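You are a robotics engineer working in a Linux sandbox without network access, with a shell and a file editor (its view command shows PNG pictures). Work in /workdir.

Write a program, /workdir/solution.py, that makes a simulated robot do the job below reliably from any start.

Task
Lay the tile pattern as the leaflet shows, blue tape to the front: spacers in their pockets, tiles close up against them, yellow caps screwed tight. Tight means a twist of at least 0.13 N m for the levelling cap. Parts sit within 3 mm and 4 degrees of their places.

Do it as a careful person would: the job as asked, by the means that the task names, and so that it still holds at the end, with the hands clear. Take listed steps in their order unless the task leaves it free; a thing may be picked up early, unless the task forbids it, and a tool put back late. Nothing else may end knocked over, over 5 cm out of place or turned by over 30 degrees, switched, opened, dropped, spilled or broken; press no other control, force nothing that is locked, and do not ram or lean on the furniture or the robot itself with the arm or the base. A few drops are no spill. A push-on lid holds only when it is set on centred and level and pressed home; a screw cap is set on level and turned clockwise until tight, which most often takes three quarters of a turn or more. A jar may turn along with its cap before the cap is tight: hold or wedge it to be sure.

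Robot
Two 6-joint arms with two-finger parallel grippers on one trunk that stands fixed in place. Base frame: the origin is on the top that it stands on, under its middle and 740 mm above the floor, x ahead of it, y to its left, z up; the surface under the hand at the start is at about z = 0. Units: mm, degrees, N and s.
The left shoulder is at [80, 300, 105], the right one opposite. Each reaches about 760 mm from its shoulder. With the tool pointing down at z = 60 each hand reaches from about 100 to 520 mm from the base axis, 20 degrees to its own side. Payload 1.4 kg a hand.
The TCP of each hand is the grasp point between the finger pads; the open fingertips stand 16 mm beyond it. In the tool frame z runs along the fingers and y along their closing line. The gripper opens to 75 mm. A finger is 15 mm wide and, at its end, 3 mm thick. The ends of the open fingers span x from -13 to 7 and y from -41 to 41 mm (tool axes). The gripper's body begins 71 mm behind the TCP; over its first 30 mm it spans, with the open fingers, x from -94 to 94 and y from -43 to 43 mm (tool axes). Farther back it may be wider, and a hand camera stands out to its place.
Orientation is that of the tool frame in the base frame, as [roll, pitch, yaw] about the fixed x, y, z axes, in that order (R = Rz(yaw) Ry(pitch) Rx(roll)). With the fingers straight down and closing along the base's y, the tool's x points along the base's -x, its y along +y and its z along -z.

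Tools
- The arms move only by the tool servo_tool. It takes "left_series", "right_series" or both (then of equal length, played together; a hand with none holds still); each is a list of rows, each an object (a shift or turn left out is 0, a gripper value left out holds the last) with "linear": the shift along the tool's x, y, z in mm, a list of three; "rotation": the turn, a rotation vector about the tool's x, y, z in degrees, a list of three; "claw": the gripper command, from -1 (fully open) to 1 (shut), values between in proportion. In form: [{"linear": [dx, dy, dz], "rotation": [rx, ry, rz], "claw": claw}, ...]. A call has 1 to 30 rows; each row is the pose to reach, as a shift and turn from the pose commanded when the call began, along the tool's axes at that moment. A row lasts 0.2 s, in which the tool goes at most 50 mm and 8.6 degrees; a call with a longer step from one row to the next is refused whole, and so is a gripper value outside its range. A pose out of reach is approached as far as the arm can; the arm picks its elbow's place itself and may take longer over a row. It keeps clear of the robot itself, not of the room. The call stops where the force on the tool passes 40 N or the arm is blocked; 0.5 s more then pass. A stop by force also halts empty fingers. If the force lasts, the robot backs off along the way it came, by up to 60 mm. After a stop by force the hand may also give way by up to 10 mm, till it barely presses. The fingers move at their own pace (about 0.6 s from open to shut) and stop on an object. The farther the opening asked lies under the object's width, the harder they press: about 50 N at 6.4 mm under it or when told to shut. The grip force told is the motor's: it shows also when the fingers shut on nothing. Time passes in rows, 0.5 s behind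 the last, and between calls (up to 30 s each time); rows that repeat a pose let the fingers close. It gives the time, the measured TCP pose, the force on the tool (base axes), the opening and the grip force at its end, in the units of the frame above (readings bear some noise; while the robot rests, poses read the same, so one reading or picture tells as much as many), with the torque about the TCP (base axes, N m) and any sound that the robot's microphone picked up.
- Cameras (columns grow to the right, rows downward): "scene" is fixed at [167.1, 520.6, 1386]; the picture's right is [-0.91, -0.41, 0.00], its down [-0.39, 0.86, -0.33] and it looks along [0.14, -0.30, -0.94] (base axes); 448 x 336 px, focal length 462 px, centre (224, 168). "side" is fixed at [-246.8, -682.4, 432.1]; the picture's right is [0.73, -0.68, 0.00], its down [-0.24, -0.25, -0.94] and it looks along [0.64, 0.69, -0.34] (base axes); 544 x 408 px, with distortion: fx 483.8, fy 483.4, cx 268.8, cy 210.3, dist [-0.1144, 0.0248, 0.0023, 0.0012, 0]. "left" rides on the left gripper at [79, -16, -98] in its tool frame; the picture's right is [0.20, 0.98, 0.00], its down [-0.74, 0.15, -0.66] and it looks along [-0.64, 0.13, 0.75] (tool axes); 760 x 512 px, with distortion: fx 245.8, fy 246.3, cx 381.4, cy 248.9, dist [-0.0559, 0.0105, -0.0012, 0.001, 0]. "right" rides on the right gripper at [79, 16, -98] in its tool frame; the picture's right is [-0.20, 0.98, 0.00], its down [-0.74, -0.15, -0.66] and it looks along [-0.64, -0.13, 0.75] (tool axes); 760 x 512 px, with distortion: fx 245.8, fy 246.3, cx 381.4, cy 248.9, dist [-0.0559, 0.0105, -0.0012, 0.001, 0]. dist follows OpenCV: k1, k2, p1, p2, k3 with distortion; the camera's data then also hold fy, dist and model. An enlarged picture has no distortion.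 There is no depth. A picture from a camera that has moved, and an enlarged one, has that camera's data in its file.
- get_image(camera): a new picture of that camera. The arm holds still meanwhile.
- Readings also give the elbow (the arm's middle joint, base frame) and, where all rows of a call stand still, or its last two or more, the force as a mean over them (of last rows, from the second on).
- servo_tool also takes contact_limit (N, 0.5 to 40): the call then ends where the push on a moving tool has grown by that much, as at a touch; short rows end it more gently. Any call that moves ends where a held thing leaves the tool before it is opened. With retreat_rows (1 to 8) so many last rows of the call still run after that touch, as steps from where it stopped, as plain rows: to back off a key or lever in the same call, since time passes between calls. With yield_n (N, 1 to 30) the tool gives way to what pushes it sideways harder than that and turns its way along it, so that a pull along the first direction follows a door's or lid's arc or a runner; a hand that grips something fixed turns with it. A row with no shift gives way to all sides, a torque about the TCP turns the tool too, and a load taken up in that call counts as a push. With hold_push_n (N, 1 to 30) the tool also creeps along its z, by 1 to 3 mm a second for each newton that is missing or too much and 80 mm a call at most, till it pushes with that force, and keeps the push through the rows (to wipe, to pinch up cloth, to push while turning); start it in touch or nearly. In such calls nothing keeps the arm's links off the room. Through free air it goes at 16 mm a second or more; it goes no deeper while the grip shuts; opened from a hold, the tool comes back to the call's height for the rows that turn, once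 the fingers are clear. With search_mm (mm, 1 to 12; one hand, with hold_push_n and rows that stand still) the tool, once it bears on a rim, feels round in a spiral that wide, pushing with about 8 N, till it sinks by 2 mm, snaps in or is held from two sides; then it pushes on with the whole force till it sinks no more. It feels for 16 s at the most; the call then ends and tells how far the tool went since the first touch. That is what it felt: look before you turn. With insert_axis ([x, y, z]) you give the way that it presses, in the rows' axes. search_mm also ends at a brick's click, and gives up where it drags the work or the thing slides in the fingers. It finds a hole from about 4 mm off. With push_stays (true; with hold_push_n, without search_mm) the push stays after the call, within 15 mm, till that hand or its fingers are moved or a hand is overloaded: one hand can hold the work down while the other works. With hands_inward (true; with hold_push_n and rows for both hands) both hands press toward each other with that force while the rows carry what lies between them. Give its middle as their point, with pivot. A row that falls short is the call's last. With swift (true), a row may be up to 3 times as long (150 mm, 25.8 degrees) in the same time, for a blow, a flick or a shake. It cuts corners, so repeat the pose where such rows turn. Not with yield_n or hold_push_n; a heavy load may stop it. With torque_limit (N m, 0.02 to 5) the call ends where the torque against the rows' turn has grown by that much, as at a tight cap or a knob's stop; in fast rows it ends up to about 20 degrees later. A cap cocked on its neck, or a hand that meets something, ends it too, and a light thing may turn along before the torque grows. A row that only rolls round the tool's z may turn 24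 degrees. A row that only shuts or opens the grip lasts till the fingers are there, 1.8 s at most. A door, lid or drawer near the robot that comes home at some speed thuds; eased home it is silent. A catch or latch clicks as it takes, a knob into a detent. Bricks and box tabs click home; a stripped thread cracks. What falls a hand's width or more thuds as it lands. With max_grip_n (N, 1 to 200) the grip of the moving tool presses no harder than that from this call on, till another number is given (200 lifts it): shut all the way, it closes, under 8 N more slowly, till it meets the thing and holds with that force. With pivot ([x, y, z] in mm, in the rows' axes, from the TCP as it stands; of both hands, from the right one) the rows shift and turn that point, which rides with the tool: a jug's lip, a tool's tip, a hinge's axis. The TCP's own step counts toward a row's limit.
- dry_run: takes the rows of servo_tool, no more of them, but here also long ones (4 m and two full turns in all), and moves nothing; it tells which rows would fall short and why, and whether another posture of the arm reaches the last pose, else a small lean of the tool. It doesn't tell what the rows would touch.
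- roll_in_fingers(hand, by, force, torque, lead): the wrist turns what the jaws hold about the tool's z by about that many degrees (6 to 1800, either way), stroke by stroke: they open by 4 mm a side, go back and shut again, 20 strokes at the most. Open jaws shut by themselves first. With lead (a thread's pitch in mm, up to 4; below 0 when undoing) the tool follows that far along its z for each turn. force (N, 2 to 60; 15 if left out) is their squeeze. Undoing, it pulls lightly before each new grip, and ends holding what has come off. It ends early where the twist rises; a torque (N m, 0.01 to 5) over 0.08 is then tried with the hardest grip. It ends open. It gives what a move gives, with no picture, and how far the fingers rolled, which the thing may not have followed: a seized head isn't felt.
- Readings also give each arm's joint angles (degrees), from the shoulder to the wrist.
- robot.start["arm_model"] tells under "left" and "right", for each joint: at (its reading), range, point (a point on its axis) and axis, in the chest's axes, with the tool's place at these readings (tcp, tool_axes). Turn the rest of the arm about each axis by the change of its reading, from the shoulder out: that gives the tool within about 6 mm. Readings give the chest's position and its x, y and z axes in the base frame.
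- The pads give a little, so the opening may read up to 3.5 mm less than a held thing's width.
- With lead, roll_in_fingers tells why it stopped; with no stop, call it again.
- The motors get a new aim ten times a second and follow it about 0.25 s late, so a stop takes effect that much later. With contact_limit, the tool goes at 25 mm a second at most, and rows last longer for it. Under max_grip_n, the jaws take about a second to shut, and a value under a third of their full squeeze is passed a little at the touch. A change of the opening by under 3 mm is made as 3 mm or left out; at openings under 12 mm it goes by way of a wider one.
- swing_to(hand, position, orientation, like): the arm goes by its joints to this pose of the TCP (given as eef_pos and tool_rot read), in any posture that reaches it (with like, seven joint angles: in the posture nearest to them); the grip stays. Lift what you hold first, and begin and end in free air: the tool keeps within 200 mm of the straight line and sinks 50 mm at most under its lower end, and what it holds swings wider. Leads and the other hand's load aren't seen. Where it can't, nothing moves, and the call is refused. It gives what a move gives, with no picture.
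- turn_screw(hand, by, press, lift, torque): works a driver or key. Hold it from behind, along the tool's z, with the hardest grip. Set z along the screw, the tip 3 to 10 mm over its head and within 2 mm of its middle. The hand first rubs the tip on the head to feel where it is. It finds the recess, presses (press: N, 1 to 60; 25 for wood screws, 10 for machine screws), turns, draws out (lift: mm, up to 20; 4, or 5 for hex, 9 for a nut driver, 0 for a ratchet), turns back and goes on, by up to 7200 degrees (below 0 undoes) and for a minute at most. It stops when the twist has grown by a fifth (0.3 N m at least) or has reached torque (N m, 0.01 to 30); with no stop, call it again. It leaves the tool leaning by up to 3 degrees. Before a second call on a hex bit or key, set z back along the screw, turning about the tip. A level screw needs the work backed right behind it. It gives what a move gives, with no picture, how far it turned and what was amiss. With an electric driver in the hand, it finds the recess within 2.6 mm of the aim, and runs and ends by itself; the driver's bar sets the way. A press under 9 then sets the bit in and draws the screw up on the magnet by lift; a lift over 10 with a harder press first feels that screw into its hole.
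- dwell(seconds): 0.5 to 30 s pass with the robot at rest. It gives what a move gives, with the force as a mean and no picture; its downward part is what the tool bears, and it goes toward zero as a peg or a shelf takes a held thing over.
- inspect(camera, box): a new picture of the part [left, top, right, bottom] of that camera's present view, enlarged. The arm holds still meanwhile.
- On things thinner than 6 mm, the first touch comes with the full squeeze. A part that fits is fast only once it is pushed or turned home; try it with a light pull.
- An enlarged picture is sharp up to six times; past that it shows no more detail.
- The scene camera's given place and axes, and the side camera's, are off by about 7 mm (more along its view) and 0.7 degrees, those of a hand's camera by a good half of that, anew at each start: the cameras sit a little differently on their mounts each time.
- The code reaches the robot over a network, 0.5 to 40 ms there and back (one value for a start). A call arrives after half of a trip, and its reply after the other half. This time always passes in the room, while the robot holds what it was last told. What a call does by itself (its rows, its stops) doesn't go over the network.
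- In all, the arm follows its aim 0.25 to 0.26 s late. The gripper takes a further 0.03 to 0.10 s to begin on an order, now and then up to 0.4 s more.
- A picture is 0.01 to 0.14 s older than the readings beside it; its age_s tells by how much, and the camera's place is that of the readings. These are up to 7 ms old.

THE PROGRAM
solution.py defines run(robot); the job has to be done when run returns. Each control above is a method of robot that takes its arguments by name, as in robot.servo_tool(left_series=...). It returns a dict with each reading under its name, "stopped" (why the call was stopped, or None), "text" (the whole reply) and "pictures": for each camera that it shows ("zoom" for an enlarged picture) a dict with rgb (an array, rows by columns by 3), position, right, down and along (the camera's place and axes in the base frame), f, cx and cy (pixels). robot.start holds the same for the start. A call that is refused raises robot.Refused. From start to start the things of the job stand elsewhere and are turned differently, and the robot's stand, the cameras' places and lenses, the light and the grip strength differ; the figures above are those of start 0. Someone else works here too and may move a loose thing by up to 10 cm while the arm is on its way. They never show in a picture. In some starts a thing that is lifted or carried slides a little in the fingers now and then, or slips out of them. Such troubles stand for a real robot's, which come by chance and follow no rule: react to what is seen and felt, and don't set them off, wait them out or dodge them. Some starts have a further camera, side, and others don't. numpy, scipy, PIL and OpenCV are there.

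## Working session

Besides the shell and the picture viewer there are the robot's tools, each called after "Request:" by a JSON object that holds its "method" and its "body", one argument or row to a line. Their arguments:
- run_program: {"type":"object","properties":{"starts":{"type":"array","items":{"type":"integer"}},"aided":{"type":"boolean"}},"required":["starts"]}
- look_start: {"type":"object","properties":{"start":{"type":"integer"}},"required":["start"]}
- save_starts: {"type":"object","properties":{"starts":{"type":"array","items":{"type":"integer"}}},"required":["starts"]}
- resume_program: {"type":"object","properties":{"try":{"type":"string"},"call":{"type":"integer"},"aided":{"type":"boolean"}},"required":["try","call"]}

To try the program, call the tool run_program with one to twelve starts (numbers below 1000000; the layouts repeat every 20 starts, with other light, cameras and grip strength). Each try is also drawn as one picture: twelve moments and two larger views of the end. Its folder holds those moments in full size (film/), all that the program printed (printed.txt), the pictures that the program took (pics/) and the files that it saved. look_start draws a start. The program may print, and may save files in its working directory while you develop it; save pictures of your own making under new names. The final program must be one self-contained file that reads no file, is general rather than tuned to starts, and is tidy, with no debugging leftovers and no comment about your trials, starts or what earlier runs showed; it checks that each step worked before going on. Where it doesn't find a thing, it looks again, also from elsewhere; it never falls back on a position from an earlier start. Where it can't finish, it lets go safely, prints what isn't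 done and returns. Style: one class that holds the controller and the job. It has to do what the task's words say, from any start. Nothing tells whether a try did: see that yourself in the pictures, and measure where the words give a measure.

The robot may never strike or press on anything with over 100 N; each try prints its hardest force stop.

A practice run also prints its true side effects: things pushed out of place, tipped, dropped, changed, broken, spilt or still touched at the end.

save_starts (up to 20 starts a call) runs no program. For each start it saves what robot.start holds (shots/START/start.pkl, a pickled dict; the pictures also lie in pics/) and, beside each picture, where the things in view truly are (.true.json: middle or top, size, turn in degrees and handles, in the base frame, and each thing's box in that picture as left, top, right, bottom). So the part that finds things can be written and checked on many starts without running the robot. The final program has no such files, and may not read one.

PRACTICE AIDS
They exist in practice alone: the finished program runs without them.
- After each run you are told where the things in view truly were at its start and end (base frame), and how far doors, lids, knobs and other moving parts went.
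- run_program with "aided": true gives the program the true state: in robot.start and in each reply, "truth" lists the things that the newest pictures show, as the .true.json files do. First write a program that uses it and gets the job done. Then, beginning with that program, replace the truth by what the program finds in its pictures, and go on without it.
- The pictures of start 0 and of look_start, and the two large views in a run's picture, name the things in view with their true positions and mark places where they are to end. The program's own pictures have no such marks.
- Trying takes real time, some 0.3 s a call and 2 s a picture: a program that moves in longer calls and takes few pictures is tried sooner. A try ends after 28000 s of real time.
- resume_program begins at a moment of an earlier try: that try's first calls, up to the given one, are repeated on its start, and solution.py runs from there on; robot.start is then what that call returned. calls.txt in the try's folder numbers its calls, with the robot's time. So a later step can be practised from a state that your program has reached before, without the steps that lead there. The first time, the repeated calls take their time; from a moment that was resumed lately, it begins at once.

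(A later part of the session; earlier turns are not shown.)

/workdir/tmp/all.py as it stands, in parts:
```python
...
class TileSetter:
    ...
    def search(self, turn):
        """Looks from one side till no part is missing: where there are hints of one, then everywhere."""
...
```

```bash
cd /workdir; cat src/h_work.py src/z_run.py; cat dev/build.sh; cat dev/e7.py; wc -l dev/harness.py; cat dev/harness.py
```

```text
    # Taking and setting down

    def take(self, part, route):
        """Grips a part after a close look at it."""
        arm, kind = route.arm, part.kind
        self.travel(arm, frame(z=HEIGHT[kind] - GRIP[kind].tips + 22) @ part.pose @ route.grip, opening=route.opening)
        view = self.look_closely(arm, kind, part.pose, margin=16)
        if not self.sight_part([view], part, 14):
            self.forget(part)
            raise RuntimeError(f"the {kind} is not where it was")
        self.confirm_colour(view, part)
        self.aim(arm, part.pose @ route.grip, 2)
        self.set_fingers(arm, 0, max_grip_n=200)
        if not self.holds(arm, part):
            self.forget(part)
            raise RuntimeError(f"the fingers missed the {kind}")
        in_hand = inv(self.hand(arm)) @ part.pose
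        part.in_hand = frame(y=-apply(in_hand, [0, 0, GRIP[kind].tips])[1]) @ in_hand
        arm.held, arm.taken_at = part, Record(hand=self.hand(arm), in_hand=part.in_hand)

    def holds(self, arm, part):
        return -5 < self.opening(arm) - GRIP[part.kind].width < 3

    def sight_both(self, arm, place):
        """Sees the held part and the board; gives the hand's pose that has the part at the place."""
        part = arm.held
        if not self.holds(arm, part):
            raise RuntimeError(f"the {part.kind} has slipped out of the fingers")
        part.pose = self.hand(arm) @ part.in_hand
        views = [self.look(arm), self.look_closely(arm, part.kind, part.pose, self.board @ place)]
        self.sight_board(views)
        self.sight_held(arm, views[1:])
        return self.board @ place @ inv(part.in_hand)

    def lower(self, arm, place, top, bottom, allowed):
        """Taps the held part down from top to bottom over a place, till the hand gets within allowed of the bottom."""
        part, bias = arm.held, np.zeros(2)
        for attempt in range(12):
            goal = self.sight_both(arm, place) if attempt % 3 == 2 else self.board @ place @ inv(part.in_hand)
            self.move(arm, frame(*bias, top) @ goal, frame(*bias, top) @ goal, frame(*bias, bottom) @ goal, step=5)
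            landed = (self.hand(arm) @ part.in_hand - self.board @ place)[:3, 3]
            if landed[2] < bottom + allowed:
                return
            bias = np.clip(bias - 0.5 * landed[:2], -3, 3)
            self.move(arm, frame(z=top - landed[2]) @ levelled(self.hand(arm) @ part.in_hand) @ inv(part.in_hand))
        raise RuntimeError(f"the {part.kind} does not go down")

    def set_down(self, arm, place, rise):
        """Lowers the held part from that height into a place on the board and lets go once it is down."""
        part = arm.held
        self.travel(arm, frame(z=rise + 5) @ self.board @ place @ inv(part.in_hand))
        self.aim(arm, frame(z=rise) @ self.sight_both(arm, place), 1.6)
        if rise > 20:
            self.lower(arm, place, rise, rise - 11, 4.5)
            rise = min(rise - 11, 13)
        self.lower(arm, place, rise, -4, 6.4)
        self.let_go(arm)
        self.check(arm, part, place[2, 3])

    def let_go(self, arm):
        """Opens the fingers and lifts them clear."""
        part, kind = arm.held, arm.held.kind
        part.pose = self.hand(arm) @ part.in_hand
        self.set_fingers(arm, GRIP[kind].loose)
        arm.held = part.in_hand = None
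        self.lift(arm, HEIGHT[kind] - GRIP[kind].tips + 22)

    def lift(self, arm, height):
        self.move(arm, frame(z=height) @ true_chain(arm, arm.goal[None])[0][0])

    def check(self, arm, part, level):
        """Measures where a part lies on the board, at about this level; looks again from higher up if need be."""
        for reach, tilt in ((6, 3), (14, 6)):
            views = [self.look(arm), self.look_closely(arm, part.kind, part.pose, margin=reach + 2)]
            self.sight_board(views, part)
            if part.kind == "tile" and self.sight_part(views[1:], part, reach, 0.15, level) or self.sight_part(views[1:], part, reach, tilt):
                return
            self.lift(arm, 20)
        if not part.slot:
            self.forget(part)
        raise RuntimeError(f"the {part.kind} is not where it was set down")

    def offset(self, part, place):
        """A part's shift from a place, its turn from it and its tilt."""
        pose = inv(self.board @ place) @ part.pose
        return pose[:3, 3], wrap(yaw_of(pose), 360 / GRIP[part.kind].alike) * (part.kind != "cap"), tilt_of(pose)

    def sits(self, part, place, slack=0):
        shift, turn, tilt = self.offset(part, place)
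        return norm(shift[:2]) < 2.4 + slack and shift[2] < 2.2 and abs(turn) < 3.2 + slack and tilt < 3.5 + slack

    # Pushing and screwing home

    def push_home(self, slot):
        """Pushes a tile of an outer row against its spacers with the shut fingers."""
        part, side, lag = slot.part, np.sign(slot.home[1, 3]), 1.8 if slot.home[0, 3] else 3.5
        for _ in range(6):
            shift, turn, _ = self.offset(part, slot.home)
            gap, slope = side * shift[1], side * np.radians(turn)
            if gap + 45 * slope * -np.sign(slot.home[0, 3] or -slope) < 0.7 and gap < 1.1 and abs(turn) < 2:
                return
            along = np.clip(1040 * slope / max(gap, 0.5), -34, 34)
            way = gap + slope * along + lag
            touch = self.board @ slot.home @ frame(shift[0] + along + np.clip(along, -5, 5), side * (28.6 + gap + slope * along), 1)
            start, near, end = (touch @ frame(y=side * y) for y in (5, 0.5, -way))
            costs = {hand: np.maximum(self.efforts(arm, part, start, 8, 0), self.efforts(arm, part, end, 0, 0)) + 20 * (arm is not self.active)
                     for hand, arm in self.arms.items()}
            hand = min(costs, key=lambda name: costs[name].min())
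            if costs[hand].min() == np.inf:
                raise RuntimeError("the tile can't be pushed")
            arm, grip = self.arms[hand], grips_on("tile")[np.unravel_index(costs[hand].argmin(), costs[hand].shape)]
            above = frame(z=26) @ start @ grip
            if arm is not self.active or norm(untwist(inv(above) @ self.hand(arm)) / [1, 1, 1, 0.3, 0.3, 0.3]) > 90:
                self.travel(arm, above, opening=0)
                self.check(arm, part, 0)
                continue
            self.move(arm, above, opening=0)
            self.aim(arm, start @ grip, 1.6)
            self.move(arm, near @ grip, end @ grip, end @ grip, step=2.5)
            self.move(arm, end @ frame(y=4 * side) @ grip, above)
            part.pose = self.board @ slot.home @ frame(shift[0], side * gap / 3, 0, yaw_of(inv(self.board @ slot.home) @ part.pose) - turn)
            self.check(arm, part, 0)
            lag = min(lag + 0.8, 4)

    def turn_cap(self, stroke, axis, turns, **options):
        """Takes the hand about a cap's axis through these clockwise turns, along the thread; gives the torque on it."""
        poses = [axis @ frame(z=-CAP_PITCH * turn / 360, yaw=-turn) @ stroke.grip for turn in turns]
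        self.follow(stroke.arm, self.joints_for(stroke.arm, poses, None, 4), **options)
        return self.reply[stroke.arm.name + "_ft_torque"][2]

    def screw_down(self, slot):
        """Spins a cap down in long strokes with a light grip, then tightens it degree by degree with a firm one."""
        cap, stroke = slot.part, self.stroke_for(slot)
        arm, heights, drags, stopped = stroke.arm, [np.inf], [], False
        self.travel(arm, frame(z=30) @ self.board @ levelled(inv(self.board) @ cap.pose, yaw=0) @ stroke.grip, opening=GRIP["cap"].loose)
        self.check(arm, cap, None)
        for _ in range(40):
            axis, height = self.board @ levelled(inv(self.board) @ cap.pose, yaw=0), self.offset(cap, slot.home)[0][2]
            if norm(self.miss(arm, axis @ stroke.grip)[:3]) > 2.2:
                self.aim(arm, axis @ stroke.grip, 2)
            if height < 2 and (stopped or height > heights[-1] - 0.4):
                turned = self.tighten(stroke, axis, max(np.median(drags), 0.03))
                if turned < stroke.sweep:
                    break
            elif len(heights) > 5 and height > heights[-5] - 0.8:
                if height > CAP_SEAT - 1.5:
                    cap.slot = slot.part = None
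                raise RuntimeError("the cap does not run down")
            else:
                turned, stopped = self.spin(stroke, axis)
            heights.append(height)
            self.set_fingers(arm, GRIP["cap"].loose)
            back = np.r_[np.arange(turned - 10, 0, -20), 0, 0, 0]
            sunk = frame(z=-min(CAP_PITCH * turned / 360, height))
            drags.append(-self.turn_cap(stroke, sunk @ axis, back, swift=True))
            cap.pose = sunk @ cap.pose
            if not self.sight_part([self.look_closely(arm, "cap", cap.pose)], cap, 5, 2):
                raise RuntimeError("the cap is not seen on its spacer")
        else:
            raise RuntimeError("the cap does not get tight")
        self.set_fingers(arm, GRIP["cap"].loose)
        self.lift(arm, 30)
        self.check(arm, cap, None)

    def spin(self, stroke, axis):
        """One stroke with a grip that slips before it does harm; gives how far it went and whether the twist stopped it."""
        self.set_fingers(stroke.arm, 0, max_grip_n=10)
        turns = np.r_[2, 6, 12, 20, np.linspace(32, stroke.sweep, max(stroke.sweep - 10, 0) // 13)]
        try:
            self.turn_cap(stroke, frame(z=-1) @ axis, turns, swift=True, torque_limit=0.15)
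        except RuntimeError as stop:
            if "torque" not in str(stop):
                raise
            heading = bearing((axis @ stroke.grip)[:3, 1]) - bearing(self.hand(stroke.arm)[:3, 1])
            return wrap(heading - 90) + 90, True
        return stroke.sweep, False

    def tighten(self, stroke, axis, drag):
        """Turns on till the twist, less the wrist's own drag, is enough; gives how far that was."""
        self.set_fingers(stroke.arm, 0, max_grip_n=40)
        turned, twist_felt = 0, 0
        while twist_felt < CAP_TWIST and turned < stroke.sweep:
            turned += 1.2 if twist_felt > 0.04 or turned < 5 else 3
            twist_felt = self.turn_cap(stroke, frame(z=-1) @ axis, [turned] * 4) - drag
            if twist_felt > CAP_TWIST - 0.02:
                twist_felt = np.mean([self.turn_cap(stroke, frame(z=-1) @ axis, [turned]) for _ in range(4)]) - drag
        return turned

    # The job

    def bring(self, part, slot, route):
        """Carries a part along a route, and sees that it sits at its slot's place, if it has one."""
        self.failed_routes.append(route)
        self.take(part, route)
        self.set_down(route.arm, route.place, route.rise)
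        if slot:
            if not self.sits(part, slot.place, 3 * (slot.place != slot.home).any()):
                raise RuntimeError(f"the {part.kind} does not sit in its place")
            part.slot, slot.part = slot, part
        self.failed_routes = []

    def finish(self, slot):
        """Pushes or screws a part home, and sees that it sits there."""
        if slot.kind == "cap":
            self.screw_down(slot)
        elif slot.kind == "tile" and slot.home[1, 3]:
            self.push_home(slot)
        if not self.sits(slot.part, slot.home):
            raise RuntimeError(f"the {slot.kind} is not home")
        slot.part.pose = self.board @ levelled(inv(self.board) @ slot.part.pose, slot.home[2, 3])
        slot.done = True

    def put_back(self, arm):
        """Sets the held part down where it was taken."""
        self.travel(arm, frame(z=14) @ arm.taken_at.hand)
        self.move(arm, arm.taken_at.hand, arm.taken_at.hand, step=5)
        arm.held.in_hand = arm.taken_at.in_hand
        self.let_go(arm)

    def recover(self):
        """Frees both hands after a setback."""
        for arm in self.arms.values():
            part = arm.held
            if part and self.holds(arm, part):
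                self.put_back(arm)
            elif part:
                part.pose, part.in_hand, arm.held = self.hand(arm) @ part.in_hand, None, None
                self.forget(part)
            elif arm is self.active and 3 < self.opening(arm) < 70:
                self.set_fingers(arm, min(self.opening(arm) + 10, FULL_OPENING))

    def persist(self, action, *arguments):
        """Does an action; after a setback, frees the hands and takes it up again."""
        for attempt in range(8):
            try:
                if attempt:
                    self.recover()
                return action(*arguments)
            except (RuntimeError, self.robot.Refused) as setback:
                reason = setback
                self.setback(setback)
        raise RuntimeError(reason)

    def setback(self, setback):
        pass

    def advance(self, step):
        """Does the next thing that one of the leaflet's steps needs."""
        unfinished = [slot for slot in step if slot.part and not slot.done]
        if unfinished:
            self.finish(unfinished[0])
        else:
            self.take_stock(step)
            self.bring(*self.next_move(step))

    def do_step(self, step):
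        for _ in range(6 * len(step)):
            self.persist(self.advance, step)
            if all(slot.done for slot in step):
                return
        raise RuntimeError(f"the {step[0].kind}s don't get to their places")

    def prepare(self):
        """Calibrates both arms and finds the board and the parts."""
        for arm in self.arms.values():
            self.park(arm)
        if self.board is None:
            self.find_board()
        for arm in self.arms.values():
            if not is_calibrated(arm):
                self.calibrate_arm(arm)
            for x, y in ((130, 260), (130, 410), (30, 410), (-70, 410), (-70, 260), (30, 260)):
                self.survey(arm, self.board[:2, 3] + [x, y * SIDE[arm.name]])

    def withdraw(self):
        self.recover()
        for arm in sorted(self.arms.values(), key=lambda arm: arm is not self.active):
            self.park(arm)

    def work(self):
        """Does the job, and tells what is left undone."""
        try:
            self.persist(self.prepare)
            for step in self.steps:
                self.do_step(step)
        except RuntimeError as reason:
            print("Gave up:", reason)
        try:
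            self.persist(self.withdraw)
        except RuntimeError as reason:
            print("The hands may not be clear:", reason)
        left = [f"{slot.sort} at {slot.home[:2, 3]}" for step in self.steps for slot in step if not slot.done]
        print("Not done: " + ", ".join(left) if left else "All parts are home and the caps are tight.")


def run(robot):
    TileSetter(robot).work()
cd /workdir; cat src/[a-y]_*.py dev/harness.py "$@" > solution.py; python3 -m py_compile solution.py
def run(robot):
    j=start_dev(robot,Dev)
    try: j.work(); j.say('end')
    except Exception: print(traceback.format_exc()[-900:])
    finally: save_log()
90 dev/harness.py


# ---- development harness (not part of the final program)
import pickle, time, traceback
np.set_printoptions(precision=2, suppress=True, linewidth=200)
LOG = []; PICS = []
class Spy:
    def __init__(s, robot): s._r = robot; s.start = robot.start; s.Refused = robot.Refused; s.n = 0; s.last = None
    def __getattr__(s, name):
        f = getattr(s._r, name)
        def call(**k):
            r = f(**k); s.n += 1; s.last = r
            if name in ('get_image', 'inspect'): s.pic = (s.n, 'zoom' if name == 'inspect' else k['camera']); PICS.append(s.pic)
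            else:
                LOG.append(dict(kind='call', n=s.n, name=name, k=k, r={a: b for a, b in r.items() if a not in ('pictures', 'truth')}))
                if r['stopped'] and 'torque' not in r['stopped']: print('   STOP', s.n, r['stopped'])
            return r
        return call
JOB = None
_make_view, _locate, _refine = make_view, locate, refine
def make_view(picture, pose, solids=()):
    v = _make_view(picture, pose, solids); v.tag = getattr(JOB.robot, 'pic', None) if JOB else None; return v
def locate(views, pieces, guess, offsets, grain, spread, blockers=(), **k):
    t = time.process_time(); f = _locate(views, pieces, guess, offsets, grain, spread, blockers, **k)
    names = [next((n for n, s in SHAPES.items() if s is p[0]), 'other') for p in pieces]
    LOG.append(dict(kind='fit', tags=[v.tag for v in views], pieces=list(zip(names, [p[1] for p in pieces])), guess=guess, fit=f and dict(vars(f)), grain=grain, spread=spread,
                    cpu=time.process_time() - t, by=traceback.extract_stack(limit=3)[-2].name, blockers=[b.astype(np.float32) for b in blockers]))
    return f
def armstate(a): return {k: (v.copy() if isinstance(v, np.ndarray) else v) for k, v in vars(a).items() if k in ('name', 'model', 'sag', 'drive', 'play', 'command', 'motors', 'camera')}
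import copy, base64
def f1(v): return ' '.join('%.1f' % x for x in np.ravel(v))
def snapshot(j):
    d = {k: v for k, v in vars(j).items() if k not in ('robot', 'reply')}
    for a in j.arms.values(): a.lens.image = None; a.lens.maps = {}
    return pickle.dumps(d)
SNAPS = {}
class Dev(TileSetter):
    def snap(s): SNAPS[s.robot.n] = snapshot(s)
    def look(s, arm, *a, **k):
        v = super().look(arm, *a, **k)
        LOG.append(dict(kind='view', tag=v.tag, pose=v.pose, arm=armstate(arm), opening=s.opening(arm), board=s.board, note=getattr(s, 'note', ''), held=arm.held and dict(kind=arm.held.kind, in_hand=arm.held.in_hand)))
        return v
    def follow(s, arm, path, **k):
        before = armstate(arm)
        try: super().follow(arm, path, **k)
        finally: LOG.append(dict(kind='follow', n=s.robot.n, before=before, after=armstate(arm), goal=np.array(path[-1]), k=k, rows=len(path), by=traceback.extract_stack(limit=3)[-3].name))
    def say(s, *a): print('[%d %.0fs]' % (s.robot.n, s.reply['t']), *a)
    def note_(s, *a): LOG.append(dict(kind='note', n=s.robot.n, t=s.reply['t'], text=' '.join(str(x) for x in a)))
    def aim(s, arm, target, within, **k):
        n = s.robot.n; super().aim(arm, target, within, **k); s.note_('  aim x%d' % (s.robot.n - n), f1(s.miss(arm, target)))
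    def lower(s, arm, place, *a):
        n = s.robot.n
        try: super().lower(arm, place, *a)
        finally: s.note_('  lower', a, 'calls', s.robot.n - n, f1(untwist(inv(s.board @ place) @ s.hand(arm) @ arm.held.in_hand)), 'F', f1(s.reply[arm.name + '_ft_force']))
    def take(s, part, route):
        arm = route.arm; before = part.pose; super().take(part, route); s.note_('  took; seen off', f1(untwist(inv(before) @ part.pose)), 'width %.1f' % s.opening(arm))
    def sight_both(s, arm, place):
        p = arm.held; a, b = p.in_hand, s.board; r = super().sight_both(arm, place); q = [e['fit']['quality'] for e in LOG if e['kind'] == 'fit' and e['fit']][-2:]
        s.note_('  sight q %.2f %.2f' % tuple(q), 'inhand', f1(untwist(inv(a) @ p.in_hand)), '| board', f1(untwist(inv(b) @ s.board)), '| off', f1(untwist(inv(s.board @ place) @ p.pose)), '| F', f1(s.reply[arm.name + '_ft_force'])); return r
    def check(s, arm, part, level):
        super().check(arm, part, level); q = [e['fit']['quality'] for e in LOG if e['kind'] == 'fit' and e['fit']][-2:]
        s.note_('  check q %.2f %.2f' % tuple(q), f1(untwist(inv(s.board) @ part.pose)))
    def bring(s, part, slot, route):
        s.note_('bring', sort_of(part), f1(part.pose[:2, 3]), route.arm.name, 'cost %.0f' % route.cost, 'lean %.0f' % tilt_of(route.grip @ DOWN), 'to', f1(route.place[:3, 3]), '' if slot else 'RELAY')
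        super().bring(part, slot, route)
    def finish(s, slot):
        if slot.kind == 'cap' or slot.kind == 'tile' and slot.home[1, 3]: s.snap()
        super().finish(slot); s.note_('  done', *[f1(x) for x in s.offset(slot.part, slot.home)])
    def stroke_for(s, slot):
        r = super().stroke_for(slot); s.note_('  stroke', r.arm.name, 'sweep', r.sweep, 'lean %.0f cost %.0f' % (tilt_of(r.grip @ DOWN), r.cost)); return r
    def spin(s, stroke, axis):
        a = stroke.arm; m = s.miss(a, axis @ stroke.grip); r = super().spin(stroke, axis)
        s.note_('  spin at', f1((inv(s.board) @ axis)[:3, 3] - [0, 0, 9]), 'miss', f1(m[:3]), '-> %.0f' % r[0], r[1], 'T %.2f w %.1f' % (s.reply[a.name + '_ft_torque'][2], s.opening(a))); return r
    def tighten(s, stroke, axis, drag):
        n = len(LOG); r = super().tighten(stroke, axis, drag)
        s.note_('  tighten at', f1((inv(s.board) @ axis)[:3, 3] - [0, 0, 9]), 'drag %.2f turned %.0f' % (drag, r), ' '.join('%.2f' % e['r'][stroke.arm.name + '_ft_torque'][2] for e in LOG[n:] if e['kind'] == 'call')); return r
    def next_move(s, step): s.snap(); return super().next_move(step)
    def survey(s, arm, spot, turn=0):
        super().survey(arm, spot, turn); s.note_('survey', arm.name, f1(spot), turn, len(s.parts), 'missing', s.missing())
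    def setback(s, e): s.say('SETBACK', str(e)[:90]); s.note_('SETBACK', e)
def start_dev(robot, cls, snap=None, n=0):
    global JOB
    if snap:
        JOB = cls.__new__(cls); vars(JOB).update(pickle.loads(base64.b64decode(snap))); JOB.robot = Spy(robot); JOB.robot.n = n; JOB.reply = robot.start
    else: JOB = cls(Spy(robot))
    JOB.robot.pic = (0, 'scene'); return JOB
def save_log():
    pickle.dump(dict(log=LOG, pics=PICS, start={k: v for k, v in JOB.robot.start.items() if k != 'pictures'}, board=JOB.board, snaps=SNAPS,
                     arms={h: {k: v for k, v in vars(a).items() if k != 'lens'} for h, a in JOB.arms.items()}, parts=JOB.parts), open('log.pkl', 'wb'))
    open('notes.txt', 'w').write(''.join('[%d %.0fs] %s\n' % (e['n'], e['t'], e['text']) for e in LOG if e['kind'] == 'note'))
```

```bash
cd /workdir; for r in runs/020_*; do echo == $r; cat $r/printed.txt | head -12; grep tighten $r/notes.txt | cut -c1-220; done
```

```text
== runs/020_start202
[103 210s] SETBACK the spacer is not where it was
[155 298s] SETBACK the board is not where it was
[391 748s] SETBACK no tile can be brought to its place
[394 758s] SETBACK no tile can be brought to its place
[396 761s] SETBACK no tile can be brought to its place
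[398 765s] SETBACK no tile can be brought to its place
[400 768s] SETBACK no tile can be brought to its place
[402 772s] SETBACK no tile can be brought to its place
[404 775s] SETBACK no tile can be brought to its place
[406 778s] SETBACK no tile can be brought to its place
Gave up: no tile can be brought to its place
Not done: red at [-104.  -54.], cap at [-52. -27.], cap at [-52.  27.], cap at [ 52. -27.], cap at [52. 27.]
== runs/020_start204
[306 580s] SETBACK a pose is out of reach
All parts are home and the caps are tight.
[681 1284s] end
[424 796s]   tighten at 52.2 -26.7 0.3 drag 0.03 turned 18 -0.02 0.04 -0.01 0.04 0.08 0.11 0.11 0.08 0.02 0.05 0.14 0.20 0.16 0.18 0.20 0.17 0.21 0.23 0.23 0.23 0.25
[505 956s]   tighten at 52.5 26.7 0.1 drag 0.03 turned 8 0.00 0.03 -0.01 0.02 -0.01 0.13 0.18 0.20 0.19 0.17 0.20 0.23 0.19 0.26 0.20 0.20
[581 1101s]   tighten at -50.9 -27.4 0.6 drag 0.03 turned 6 0.01 0.01 0.02 0.08 0.11 0.21 0.24 0.23 0.22 0.21
[674 1273s]   tighten at -51.8 26.5 -0.3 drag 0.03 turned 19 0.01 -0.01 0.02 0.05 0.01 0.09 0.11 0.10 0.07 0.04 0.03 0.18 0.20 0.18 0.18 0.19 0.24 0.22 0.18 0.18 0.13 0.23 0.23 0.21 0.22 0.24
== runs/020_start206
All parts are home and the caps are tight.
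[803 1579s] end
[541 1077s]   tighten at 52.5 -26.7 -0.1 drag 0.03 turned 13 -0.05 0.04 -0.01 0.04 0.05 0.04 0.07 0.13 0.22 0.20 0.18 0.17 0.17 0.21 0.21 0.21 0.22 0.21
[622 1245s]   tighten at 51.9 26.3 -0.3 drag 0.03 turned 6 0.00 -0.01 0.05 0.07 0.12 0.21 0.26 0.19 0.17 0.17
[696 1393s]   tighten at -50.9 -27.6 0.2 drag 0.03 turned 6 0.04 0.06 0.08 0.17 0.16 0.22 0.21 0.25 0.21 0.22
[796 1569s]   tighten at -51.0 25.8 -0.3 drag 0.03 turned 22 0.05 0.05 0.03 0.10 0.14 0.14 0.19 0.14 0.19 0.18 0.15 0.14 0.12 0.09 0.06 0.07 0.05 0.15 0.21 0.16 0.18 0.18 0.15 0.24 0.21 0.21 0.24 0.23
== runs/020_start208
All parts are home and the caps are tight.
[710 1348s] end
[445 837s]   tighten at -51.4 26.5 0.2 drag 0.03 turned 5 0.03 0.01 0.07 0.14 0.21 0.20 0.21 0.23 0.21
[526 1002s]   tighten at 51.9 -26.8 0.5 drag 0.03 turned 5 0.01 -0.01 0.06 0.14 0.20 0.20 0.23 0.21 0.22
[604 1159s]   tighten at 52.5 27.2 -0.3 drag 0.03 turned 5 0.01 -0.01 0.05 0.11 0.20 0.20 0.23 0.18 0.20
[703 1337s]   tighten at -51.0 -27.8 -0.8 drag 0.03 turned 25 0.04 0.02 0.06 0.12 0.16 0.17 0.19 0.16 0.19 0.16 0.21 0.16 0.10 0.10 0.07 0.06 0.01 0.05 0.19 0.20 0.15 0.16 0.16 0.18 0.18 0.15 0.17 0.14 0.26 0.23 0.23 0.2
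== runs/020_start212
[358 679s] SETBACK the cap is not where it was
All parts are home and the caps are tight.
[717 1362s] end
[449 855s]   tighten at 51.4 27.0 0.6 drag 0.03 turned 5 -0.01 0.07 0.10 0.18 0.18 0.14 0.23 0.17 0.23 0.19 0.22 0.22 0.23
[536 1029s]   tighten at -53.2 -27.2 -0.1 drag 0.03 turned 7 0.02 0.00 0.05 0.06 0.10 0.17 0.24 0.24 0.23 0.26 0.25
[629 1200s]   tighten at -53.2 25.7 0.1 drag 0.03 turned 18 -0.01 0.02 0.09 0.09 0.16 0.10 0.12 0.08 0.02 0.03 0.20 0.19 0.16 0.15 0.20 0.19 0.18 0.21 0.15 0.19 0.26 0.21 0.23 0.22 0.24
[710 1350s]   tighten at 51.1 -27.3 0.1 drag 0.03 turned 6 -0.04 -0.01 0.08 0.15 0.17 0.24 0.21 0.20 0.24 0.21
== runs/020_start216
   STOP 568 stopped in row 16 (left hand): the held thing left the tool; the commanded pose is now the measured one
[568 1064s] SETBACK stopped in row 16 (left hand): the held thing left the tool; the commanded pose is now the
All parts are home and the caps are tight.
[708 1292s] end
[414 765s]   tighten at -52.4 -27.3 1.2 drag 0.03 turned 14 -0.01 0.02 -0.01 0.00 -0.02 -0.01 0.02 0.17 0.13 0.20 0.23 0.25 0.19 0.22
[501 916s]   tighten at -52.3 26.6 0.6 drag 0.03 turned 20 -0.02 0.01 0.04 0.03 0.08 0.14 0.12 0.04 0.02 0.03 0.18 0.19 0.19 0.15 0.18 0.16 0.22 0.19 0.21 0.22 0.20
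[616 1123s]   tighten at 52.1 27.3 0.2 drag 0.03 turned 23 0.01 0.00 0.04 0.06 0.17 0.16 0.18 0.17 0.15 0.17 0.15 0.14 0.12 0.07 0.03 0.02 0.06 0.20 0.19 0.15 0.21 0.19 0.18 0.19 0.18 0.19 0.18 0.24 0.29 0.22 0.24 0.24
[701 1281s]   tighten at 51.9 -27.6 0.6 drag 0.03 turned 18 -0.04 0.02 0.06 0.10 0.10 0.10 0.06 0.08 0.01 0.14 0.14 0.17 0.19 0.22 0.20 0.23 0.19
```

```bash
cd /workdir; grep -n "survey\|SETBACK\|bring" runs/020_start206/notes.txt | cut -c1-150
```

```text
1:[22 43s] survey left 493.7 308.4 0 2 missing ['spacer', 'cap', 'green', 'red', 'cream']
2:[24 48s] survey left 493.7 458.4 0 2 missing ['spacer', 'cap', 'green', 'red', 'cream']
3:[26 52s] survey left 393.7 458.4 0 2 missing ['spacer', 'cap', 'green', 'red', 'cream']
4:[28 55s] survey left 293.7 458.4 0 3 missing ['spacer', 'cap', 'green', 'red', 'cream']
5:[30 60s] survey left 293.7 308.4 0 4 missing ['spacer', 'cap', 'green', 'red', 'cream']
6:[32 63s] survey left 393.7 308.4 0 4 missing ['spacer', 'cap', 'green', 'red', 'cream']
7:[52 109s] survey right 491.6 -217.1 0 8 missing ['spacer', 'cap', 'green', 'red', 'cream']
8:[54 113s] survey right 491.6 -367.1 0 8 missing ['spacer', 'cap', 'green', 'red', 'cream']
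9:[56 117s] survey right 391.6 -367.1 0 10 missing ['spacer', 'cap', 'green', 'red', 'cream']
10:[58 121s] survey right 291.6 -367.1 0 14 missing ['green', 'red']
11:[60 126s] survey right 291.6 -217.1 0 15 missing ['red']
12:[62 130s] survey right 391.6 -217.1 0 15 missing ['red']
13:[65 136s] survey left 358.5 435.9 0 16 missing ['red']
14:[67 140s] survey left 370.0 462.9 0 16 missing ['red']
15:[69 144s] survey left 370.0 322.9 0 16 missing ['red']
16:[71 148s] survey left 240.0 462.9 0 17 missing ['red']
17:[73 152s] survey left 500.0 462.9 0 17 missing ['red']
18:[75 158s] survey left 240.0 322.9 0 17 missing ['red']
19:[77 162s] survey left 500.0 322.9 0 17 missing ['red']
20:[79 167s] survey left 370.0 182.9 0 17 missing ['red']
21:[81 171s] survey left 240.0 182.9 0 17 missing ['red']
22:[83 176s] survey left 500.0 182.9 0 17 missing ['red']
23:[85 180s] survey left 370.0 42.9 0 17 missing ['red']
24:[87 184s] survey left 240.0 42.9 0 17 missing ['red']
25:[89 189s] survey left 500.0 42.9 0 17 missing ['red']
26:[92 198s] survey right 370.0 -97.1 0 17 missing ['red']
27:[94 202s] survey right 240.0 -97.1 0 17 missing ['red']
28:[96 207s] survey right 500.0 -97.1 0 17 missing ['red']
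29:[98 211s] survey right 370.0 -237.1 0 17 missing ['red']
30:[100 215s] survey right 240.0 -237.1 0 17 missing ['red']
31:[102 220s] survey right 500.0 -237.1 0 17 missing ['red']
32:[104 224s] survey right 370.0 -377.1 0 17 missing ['red']
33:[106 228s] survey right 240.0 -377.1 0 17 missing ['red']
34:[108 233s] survey right 500.0 -377.1 0 17 missing ['red']
35:[108 233s] bring spacer 323.1 -294.5 right cost 0 lean 0 to 52.0 -27.0 -4.0 
43:[123 258s] bring spacer 241.9 -306.5 right cost 0 lean 0 to 52.0 27.0 -4.0 
51:[137 284s] bring spacer 480.9 -308.8 right cost 2 lean 0 to -52.0 -27.0 -4.0 
60:[157 316s] bring spacer 390.2 -295.1 right cost 20 lean 20 to -52.0 27.0 -4.0 
68:[170 341s] bring green 466.2 298.9 left cost 2 lean 0 to -104.0 0.0 0.0 
77:[186 374s] bring cream 465.3 431.3 left cost 0 lean 0 to 0.0 0.0 0.0 
86:[204 409s] bring red 254.2 435.0 left cost 12 lean 12 to 104.0 0.0 0.0 
95:[220 441s] bring green 257.6 297.3 left cost 10 lean 0 to -104.0 59.0 0.0 
107:[248 489s] bring cream 466.7 -213.0 right cost 12 lean 0 to 104.0 59.0 0.0 
119:[279 544s] bring red 362.7 430.9 left cost 12 lean 0 to 0.0 59.0 0.0 
131:[313 606s] survey left 218.0 80.1 0 17 missing ['red']
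132:[315 612s] survey left 358.5 435.9 0 17 missing ['red']
133:[318 620s] survey right 218.5 -77.9 0 17 missing ['red']
134:[320 625s] survey right 556.0 -107.9 0 17 missing ['red']
135:[323 634s] survey left 360.0 42.0 0 17 missing ['red']
136:[326 643s] survey right 414.5 -60.8 0 17 missing ['red']
137:[328 647s] survey right 361.5 -212.6 0 17 missing ['red']
138:[331 654s] survey left 362.8 303.6 0 17 missing ['red']
139:[333 659s] survey left 240.0 42.7 0 17 missing ['red']
140:[335 664s] survey left 240.0 182.7 0 17 missing ['red']
141:[337 668s] survey left 370.0 42.7 0 17 missing ['red']
142:[340 677s] survey right 240.0 -97.3 0 17 missing ['red']
143:[343 686s] survey left 370.0 182.7 0 17 missing ['red']
144:[346 694s] survey right 370.0 -97.3 0 17 missing ['red']
145:[349 702s] survey left 240.0 322.7 0 17 missing ['red']
146:[351 707s] survey left 500.0 42.7 0 17 missing ['red']
147:[353 712s] survey left 370.0 322.7 0 17 missing ['red']
148:[355 716s] survey left 500.0 182.7 0 17 missing ['red']
149:[358 724s] survey right 240.0 -237.3 0 17 missing ['red']
150:[360 730s] survey right 500.0 -97.3 0 17 missing ['red']
151:[362 734s] survey right 370.0 -237.3 0 17 missing ['red']
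152:[365 741s] survey left 500.0 322.7 0 17 missing ['red']
153:[367 746s] survey left 240.0 462.7 0 17 missing ['red']
154:[369 750s] survey left 370.0 462.7 0 17 missing ['red']
155:[372 756s] survey right 500.0 -237.3 0 17 missing ['red']
156:[374 761s] survey right 240.0 -377.3 0 17 missing ['red']
157:[377 768s] survey left 500.0 462.7 0 17 missing ['red']
158:[380 774s] survey right 370.0 -377.3 0 17 missing ['red']
159:[382 778s] survey right 500.0 -377.3 0 17 missing ['red']
160:[385 786s] survey left 443.9 283.7 70 17 missing []
161:[385 786s] bring red 363.9 298.8 left cost 10 lean 0 to -104.0 -59.0 0.0 
173:[413 830s] bring cream 361.4 -213.8 right cost 12 lean 0 to 104.0 -59.0 0.0 
185:[440 879s] bring green 255.7 -213.7 right cost 10 lean 0 to 0.0 -59.0 0.0 
195:[462 922s] bring cap 321.8 -370.2 right cost 0 lean 0 to 52.0 -27.0 19.1 
219:[545 1079s] bring cap 241.8 -369.9 right cost 0 lean 0 to 52.0 27.0 19.1 
244:[626 1247s] bring cap 401.6 -370.0 right cost 16 lean 16 to -52.0 -27.0 19.1 
266:[700 1395s] bring cap 482.4 -370.0 right cost 24 lean 20 to -52.0 27.0 19.1 
```

```bash
cd /workdir; ls runs/020_start216 runs | head -80
```

```text
runs:
002_start12
003_start1
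004_start0
005_start0
005_start22
006_start0
006_start14
006_start2
006_start5
006_start6
006_start7
007_start0
008_start1
008_start11
008_start13
008_start15
008_start3
008_start5
008_start7
008_start9
009_start5
010_start5
011_start5
012_start11
012_start3
012_start5
012_start9
013_start11
013_start3
013_start5
013_start9
014_start11
015_start0
015_start11
015_start5
016_start11
016_start5
017_start5
018_start5
019_start100
019_start101
019_start103
019_start109
019_start111
020_start202
020_start204
020_start206
020_start208
020_start212
020_start216

runs/020_start216:
calls.txt
film
film.png
log.pkl
notes.txt
pics
printed.txt
solution.py
```

```bash
cd /workdir; cat > tmp/sl.py <<'E'
import re,glob,numpy as np
rows=[]
for f in sorted(glob.glob('runs/019_*/notes.txt')+glob.glob('runs/020_*/notes.txt')):
    kind=None;k=0
    for l in open(f):
        m=re.search(r'\] bring (\w+)',l)
        if m: kind=m.group(1);k=0
        m=re.search(r'\[(\d+) .*inhand ([-\d. ]+) \|',l)
        if m:
            v=np.array(m.group(2).split(),float);k+=1
            rows.append((f[5:17],int(m.group(1)),kind if kind in('spacer','cap') else 'tile',k,v))
        if 'SETBACK' in l and 'no tile' not in l: print(f[5:17],kind,l.strip()[:120])
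for kind in('spacer','cap','tile'):
    r=[x for x in rows if x[2]==kind and x[3]==1]; a=np.array([x[4] for x in r])
    print(kind,len(r),'mean',a.mean(0).round(1),'sd',a.std(0).round(1))
    for x in [x for x in rows if x[2]==kind]:
        if np.linalg.norm(x[4][:3]-(np.median(a[:,:3],0) if x[3]==1 else 0))>(3.2 if x[3]==1 else 1.5): print('   ',*x)
E
python3 tmp/sl.py
```

```text
019_start100 spacer [64 133s] SETBACK the spacer is not where it was
019_start100 cream [335 620s] SETBACK stopped in row 5 (right hand): the held thing left the tool; the commanded pose is now the measured o
019_start100 green [368 680s] SETBACK stopped in row 7 (right hand): the held thing left the tool; the commanded pose is now the measured o
019_start100 green [377 700s] SETBACK a pose is out of reach
019_start111 spacer [64 135s] SETBACK the spacer is not where it was
020_start202 spacer [103 210s] SETBACK the spacer is not where it was
020_start202 spacer [155 298s] SETBACK the board is not where it was
020_start204 green [306 580s] SETBACK a pose is out of reach
020_start212 cap [358 679s] SETBACK the cap is not where it was
020_start216 cap [568 1064s] SETBACK stopped in row 16 (left hand): the held thing left the tool; the commanded pose is now the measured 
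spacer 47 mean [ 0.   0.2 -0.   0.1  0.2 -0. ] sd [0.4 0.5 0.8 0.6 0.3 0.4]
    019_start100 90 spacer 1 [-0.6 -1.3 -3.8  0.1  0.1  0.6]
    020_start208 90 spacer 1 [ 1.7 -1.5 -2.3  0.2 -0.2  0. ]
    020_start216 98 spacer 1 [-1.2 -1.1  3.   1.2  1.   0.5]
    020_start216 113 spacer 3 [ 1.2  2.1 -2.9 -0.8 -1.2 -0.2]
cap 44 mean [-0.   0.3  0.1  0.1  0.2  0. ] sd [0.4 0.4 0.5 0.3 0.2 0. ]
tile 102 mean [ 0.1 -0.   0.   0.2 -0.3 -0. ] sd [0.7 0.1 1.1 0.4 1.9 0.2]
    019_start100 196 tile 1 [-0.1 -0.1 -3.3  0.1 -2.9 -0.1]
    019_start100 226 tile 1 [-0.2 -0.1 -3.9  0.4  0.9  0.1]
    019_start100 377 tile 1 [  2.3  -0.1   5.8  -0.9 -10.   -0. ]
    020_start204 145 tile 1 [ 0.6 -0.  -3.8  0.8 -2.7 -0.4]
    020_start204 206 tile 1 [ 0.2 -0.2 -3.4  0.4  1.  -0.5]
    020_start204 257 tile 1 [-0.6 -0.1 -3.4  0.4 -1.4 -0.3]
    020_start208 267 tile 1 [ 0.1  0.1 -3.1  0.2 -1.7 -0.4]
```

```bash
cd /workdir; cat dev/lib.py | head -40; sed -n '566,572p' runs/020_start216/calls.txt | cut -c1-200; cat > tmp/so.py <<'E'
import pickle,sys,numpy as np
np.set_printoptions(precision=1,suppress=True,linewidth=200)
for run,ns in (('020_start216',(565,566,567,568,569,570)),('019_start100',(333,334,335,336,366,367,368,369))):
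    L=pickle.load(open(f'runs/{run}/log.pkl','rb'))['log']
    for e in L:
        if e['kind']=='call' and e['n'] in ns:
            h='left' if 'left_series' in e['k'] else 'right'; r=e['r']; rows=e['k'][h+'_series']
            print(run,e['n'],h,len(rows),{k:v for k,v in e['k'].items() if 'series' not in k},'t %.1f'%r['t'],r[h+'_eef_pos'],'w',r[h+'_gripper_width'],'g',r[h+'_grip_force'],r[h+'_ft_force'],r['stopped'] and r['stopped'][:50])
            if r['stopped']: print(np.array([x['linear'] for x in rows[:9]]).tolist().__repr__()[:10], np.array([x['linear'] for x in rows[:9]])[:,2]); print(r['text'][:400])
E
python3 tmp/so.py
```

```text
import sys,time,os,pickle,json,glob; sys.path.insert(0,'/workdir/dev')
exec(''.join(open(f'/workdir/src/{n}.py').read() for n in('a_head','b_shapes','c_vision','d_kin')))
from vlib import loadpic,mont
np.set_printoptions(precision=2,suppress=True,linewidth=200)
def overlay(view,items,s=1,crop=None):
    im=cv2.resize(np.clip(view.image[:,:,::-1],0,255).astype(np.uint8),None,fx=s,fy=s,interpolation=cv2.INTER_CUBIC)
    for (pieces,pose,*bl),col in zip(items,itertools.cycle([(255,0,255),(255,128,0),(0,0,255)])):
        m=outline(view,pieces,pose,4/s,bl[0] if bl else ())
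        for u in project(view,apply(inv(view.pose)@pose,m.points))*s: im[int(u[1]),int(u[0])]=col
    return im
def shape_opt(groups,make,g0,gs,spread,reaches,verbose=True):
    """groups: list of Record(views=[(view,arg)], pose, blockers). make(g,arg)->shape"""
    g=np.array(g0,float); gs=np.array(gs,float); free=np.nonzero(gs>0)[0]
    for G in groups: G.off=np.zeros(6)
    for reach in reaches:
        obs=[]
        for gi,G in enumerate(groups):
            pose=G.pose@twist(G.off)
            for v,arg in G.views:
                S=make(g,arg); m=outline(v,[(S,np.eye(4))],pose,4,getattr(G,'blockers',()))
                if len(m.points)<6: continue
                tc=inv(v.pose); eye=inv(tc@pose)[:3,3]
                def E(S): return np.r_[S.edges,flank_edges(S,eye)]
                e=E(S)[m.index]; t=norm(m.points-e[:,:3],axis=1)/norm(e[:,3:6]-e[:,:3],axis=1)
                loc=apply(tc@pose,m.points); px=project(v,loc); w=project(v,apply(tc@pose,m.points+.1*m.ways))-px; w/=norm(w,axis=1)[:,None]+1e-12; n=np.c_[w[:,1],-w[:,0]]
                win=np.maximum(reach*v.focal[0]/loc[:,2],2.); pl,stg=crossings(v,px,w,win,m.signs)
                vo=stg*np.exp(-.5*(pl/(win[:,None]*.6))**2); b=vo.argmax(1); r=np.arange(len(b)); d=pl[r,b]; wt=vo[r,b]
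                Jp=np.stack([((project(v,apply(tc@G.pose@twist(G.off+.01*k),m.points))-px)*n).sum(1)/.01 for k in np.eye(6)],1)
                Jg=[]
                for k in free:
                    g2=g.copy(); g2[k]+=.01; e2=E(make(g2,arg))[m.index]; P=e2[:,:3]+t[:,None]*(e2[:,3:6]-e2[:,:3]); Jg.append(((project(v,apply(tc@pose,P))-px)*n).sum(1)/.01)
                obs.append((gi,np.array(Jg).T,Jp,d,wt,m.index,d*loc[:,2]/v.focal[0]))
        N=len(free)+6*len(groups); H=np.zeros((N,N)); bb=np.zeros(N)
        for gi,Jg,Jp,d,wt,_,_ in obs:
            idx=np.r_[np.arange(len(free)),len(free)+6*gi+np.arange(6)]; J=np.c_[Jg,Jp]; H[np.ix_(idx,idx)]+=J.T@(J*wt[:,None]); bb[idx]+=J.T@(wt*d)
        pr=1/np.r_[gs[free],np.tile(spread,len(groups))]**2; x0=np.r_[(g-g0)[free],np.concatenate([G.off for G in groups])]
        dx=np.linalg.solve(H+np.diag(pr),bb-pr*x0); g[free]+=dx[:len(free)]
        for gi,G in enumerate(groups): G.off+=dx[len(free)+6*gi:][:6]
    if verbose: print('g',g,'q %.2f'%np.mean(np.concatenate([o[4] for o in obs])),'rms px %.2f'%np.sqrt(np.average(np.concatenate([o[3] for o in obs])**2,weights=np.concatenate([o[4] for o in obs]))),'\n sd',np.sqrt(np.diag(inv(H+np.diag(pr))))[:len(free)])
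    return g,obs
566 1056.5 s inspect
567 1058.6 s servo_tool
568 1063.6 s servo_tool
569 1064.5 s servo_tool
570 1071.1 s servo_tool
571 1072.8 s servo_tool
572 1072.8 s get_image
020_start216 565 left 13 {'swift': True} t 1056.5 [305.8, 77.2, 66.0] w 37.6 g 0.1 [0.7, 0.1, 0.5] None
020_start216 567 left 1 {'max_grip_n': 10} t 1058.6 [305.8, 77.2, 65.7] w 24.2 g 8.5 [-1.1, 1.0, 1.3] None
020_start216 568 left 18 {'swift': True, 'torque_limit': 0.15} t 1063.6 [292.9, 60.2, 61.7] w 4.3 g 0.6 [0.8, -2.8, -0.2] stopped in row 16 (left hand): the held thing left
[[2.982581 [3.8 3.8 4.1 4.4 5.3 5.8 6.2 6.6 6.9]
t: 1063.6
left_eef_pos: [292.9, 60.2, 61.7]
left_tool_rot: [177.3, 5.6, 52.9]
left_ft_force: [0.8, -2.8, -0.2]
left_ft_torque: [0.04, 0.03, -0.04]
left_gripper_width: 4.3
left_grip_force: 0.6
left_joint angles: [50.7, 13.4, 0.0, 103.3, 59.3, 85.2, -76.1]
left_elbow: [111.1, 237.2, 362.0]
right_eef_pos: [283.1, -406.8, 143.5]
right_tool_rot: [179.3, -2.1, 153.3]
right_ft_force: [-0.3, 0.3, 0.7]
rig
020_start216 569 left 1 {} t 1064.5 [293.2, 60.5, 61.7] w 14.3 g 0.0 [0.5, -0.5, 0.0] None
020_start216 570 left 30 {} t 1071.1 [288.1, 84.2, 98.0] w 38.3 g 0.0 [1.5, -0.4, -0.4] None
019_start100 333 right 7 {} t 616.7 [371.2, -218.8, 34.0] w 74.9 g 0.0 [-0.3, 1.0, -0.2] None
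019_start100 334 right 1 {'max_grip_n': 200} t 618.1 [371.6, -218.8, 34.0] w 49.1 g 49.9 [-1.3, -0.5, 1.6] None
019_start100 335 right 30 {} t 619.6 [372.0, -220.2, 101.2] w 0.0 g 34.7 [0.5, 0.0, -1.5] stopped in row 5 (right hand): the held thing left
[[-0.72666 [-19.9 -33.5 -47.1 -60.7 -74.4 -71.9 -72.  -72.  -71.9]
t: 619.6
left_eef_pos: [295.4, 399.9, 147.7]
left_tool_rot: [-177.2, 0.3, -153.0]
left_ft_force: [-0.8, -0.6, 1.0]
left_ft_torque: [0.0, -0.02, 0.01]
left_gripper_width: 0.0
left_grip_force: 35.2
left_joint angles: [-25.1, 5.7, 0.0, 93.4, 80.4, 87.2, 1.9]
left_elbow: [102.1, 320.0, 368.0]
right_eef_pos: [372.0, -220.2, 101.2]
right_tool_rot: [-179.0, 0.2, 89.5]
right_ft_force: [0.5, 0.0, -1.5]
rig
019_start100 336 right 24 {} t 624.9 [375.9, -233.9, 136.1] w 75.1 g 0.1 [0.0, -0.4, -0.5] None
019_start100 366 right 7 {} t 676.2 [266.3, -217.1, 36.1] w 75.1 g 0.1 [0.1, -0.5, 0.5] None
019_start100 367 right 1 {'max_grip_n': 200} t 677.8 [265.8, -216.4, 36.3] w 49.1 g 50.3 [0.8, 0.0, 0.4] None
019_start100 368 right 30 {} t 679.8 [268.2, -210.4, 104.9] w 0.0 g 36.0 [0.9, 0.9, 0.7] stopped in row 7 (right hand): the held thing left
[[-1.19825 [-19.6 -33.  -46.5 -60.  -73.5 -71.  -71.6 -72.2 -72.9]
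t: 679.8
left_eef_pos: [295.6, 400.1, 147.6]
left_tool_rot: [-177.3, 0.4, -153.0]
left_ft_force: [0.6, 1.2, 0.3]
left_ft_torque: [-0.02, -0.01, 0.0]
left_gripper_width: 0.0
left_grip_force: 36.3
left_joint angles: [-25.1, 5.7, 0.0, 93.4, 80.3, 87.3, 1.9]
left_elbow: [102.1, 320.0, 368.0]
right_eef_pos: [268.2, -210.4, 104.9]
right_tool_rot: [-178.6, 3.9, 95.1]
right_ft_force: [0.9, 0.9, 0.7]
right
019_start100 369 right 24 {} t 685.2 [283.4, -220.3, 138.4] w 75.1 g 0.0 [0.0, -0.8, -0.2] None
```

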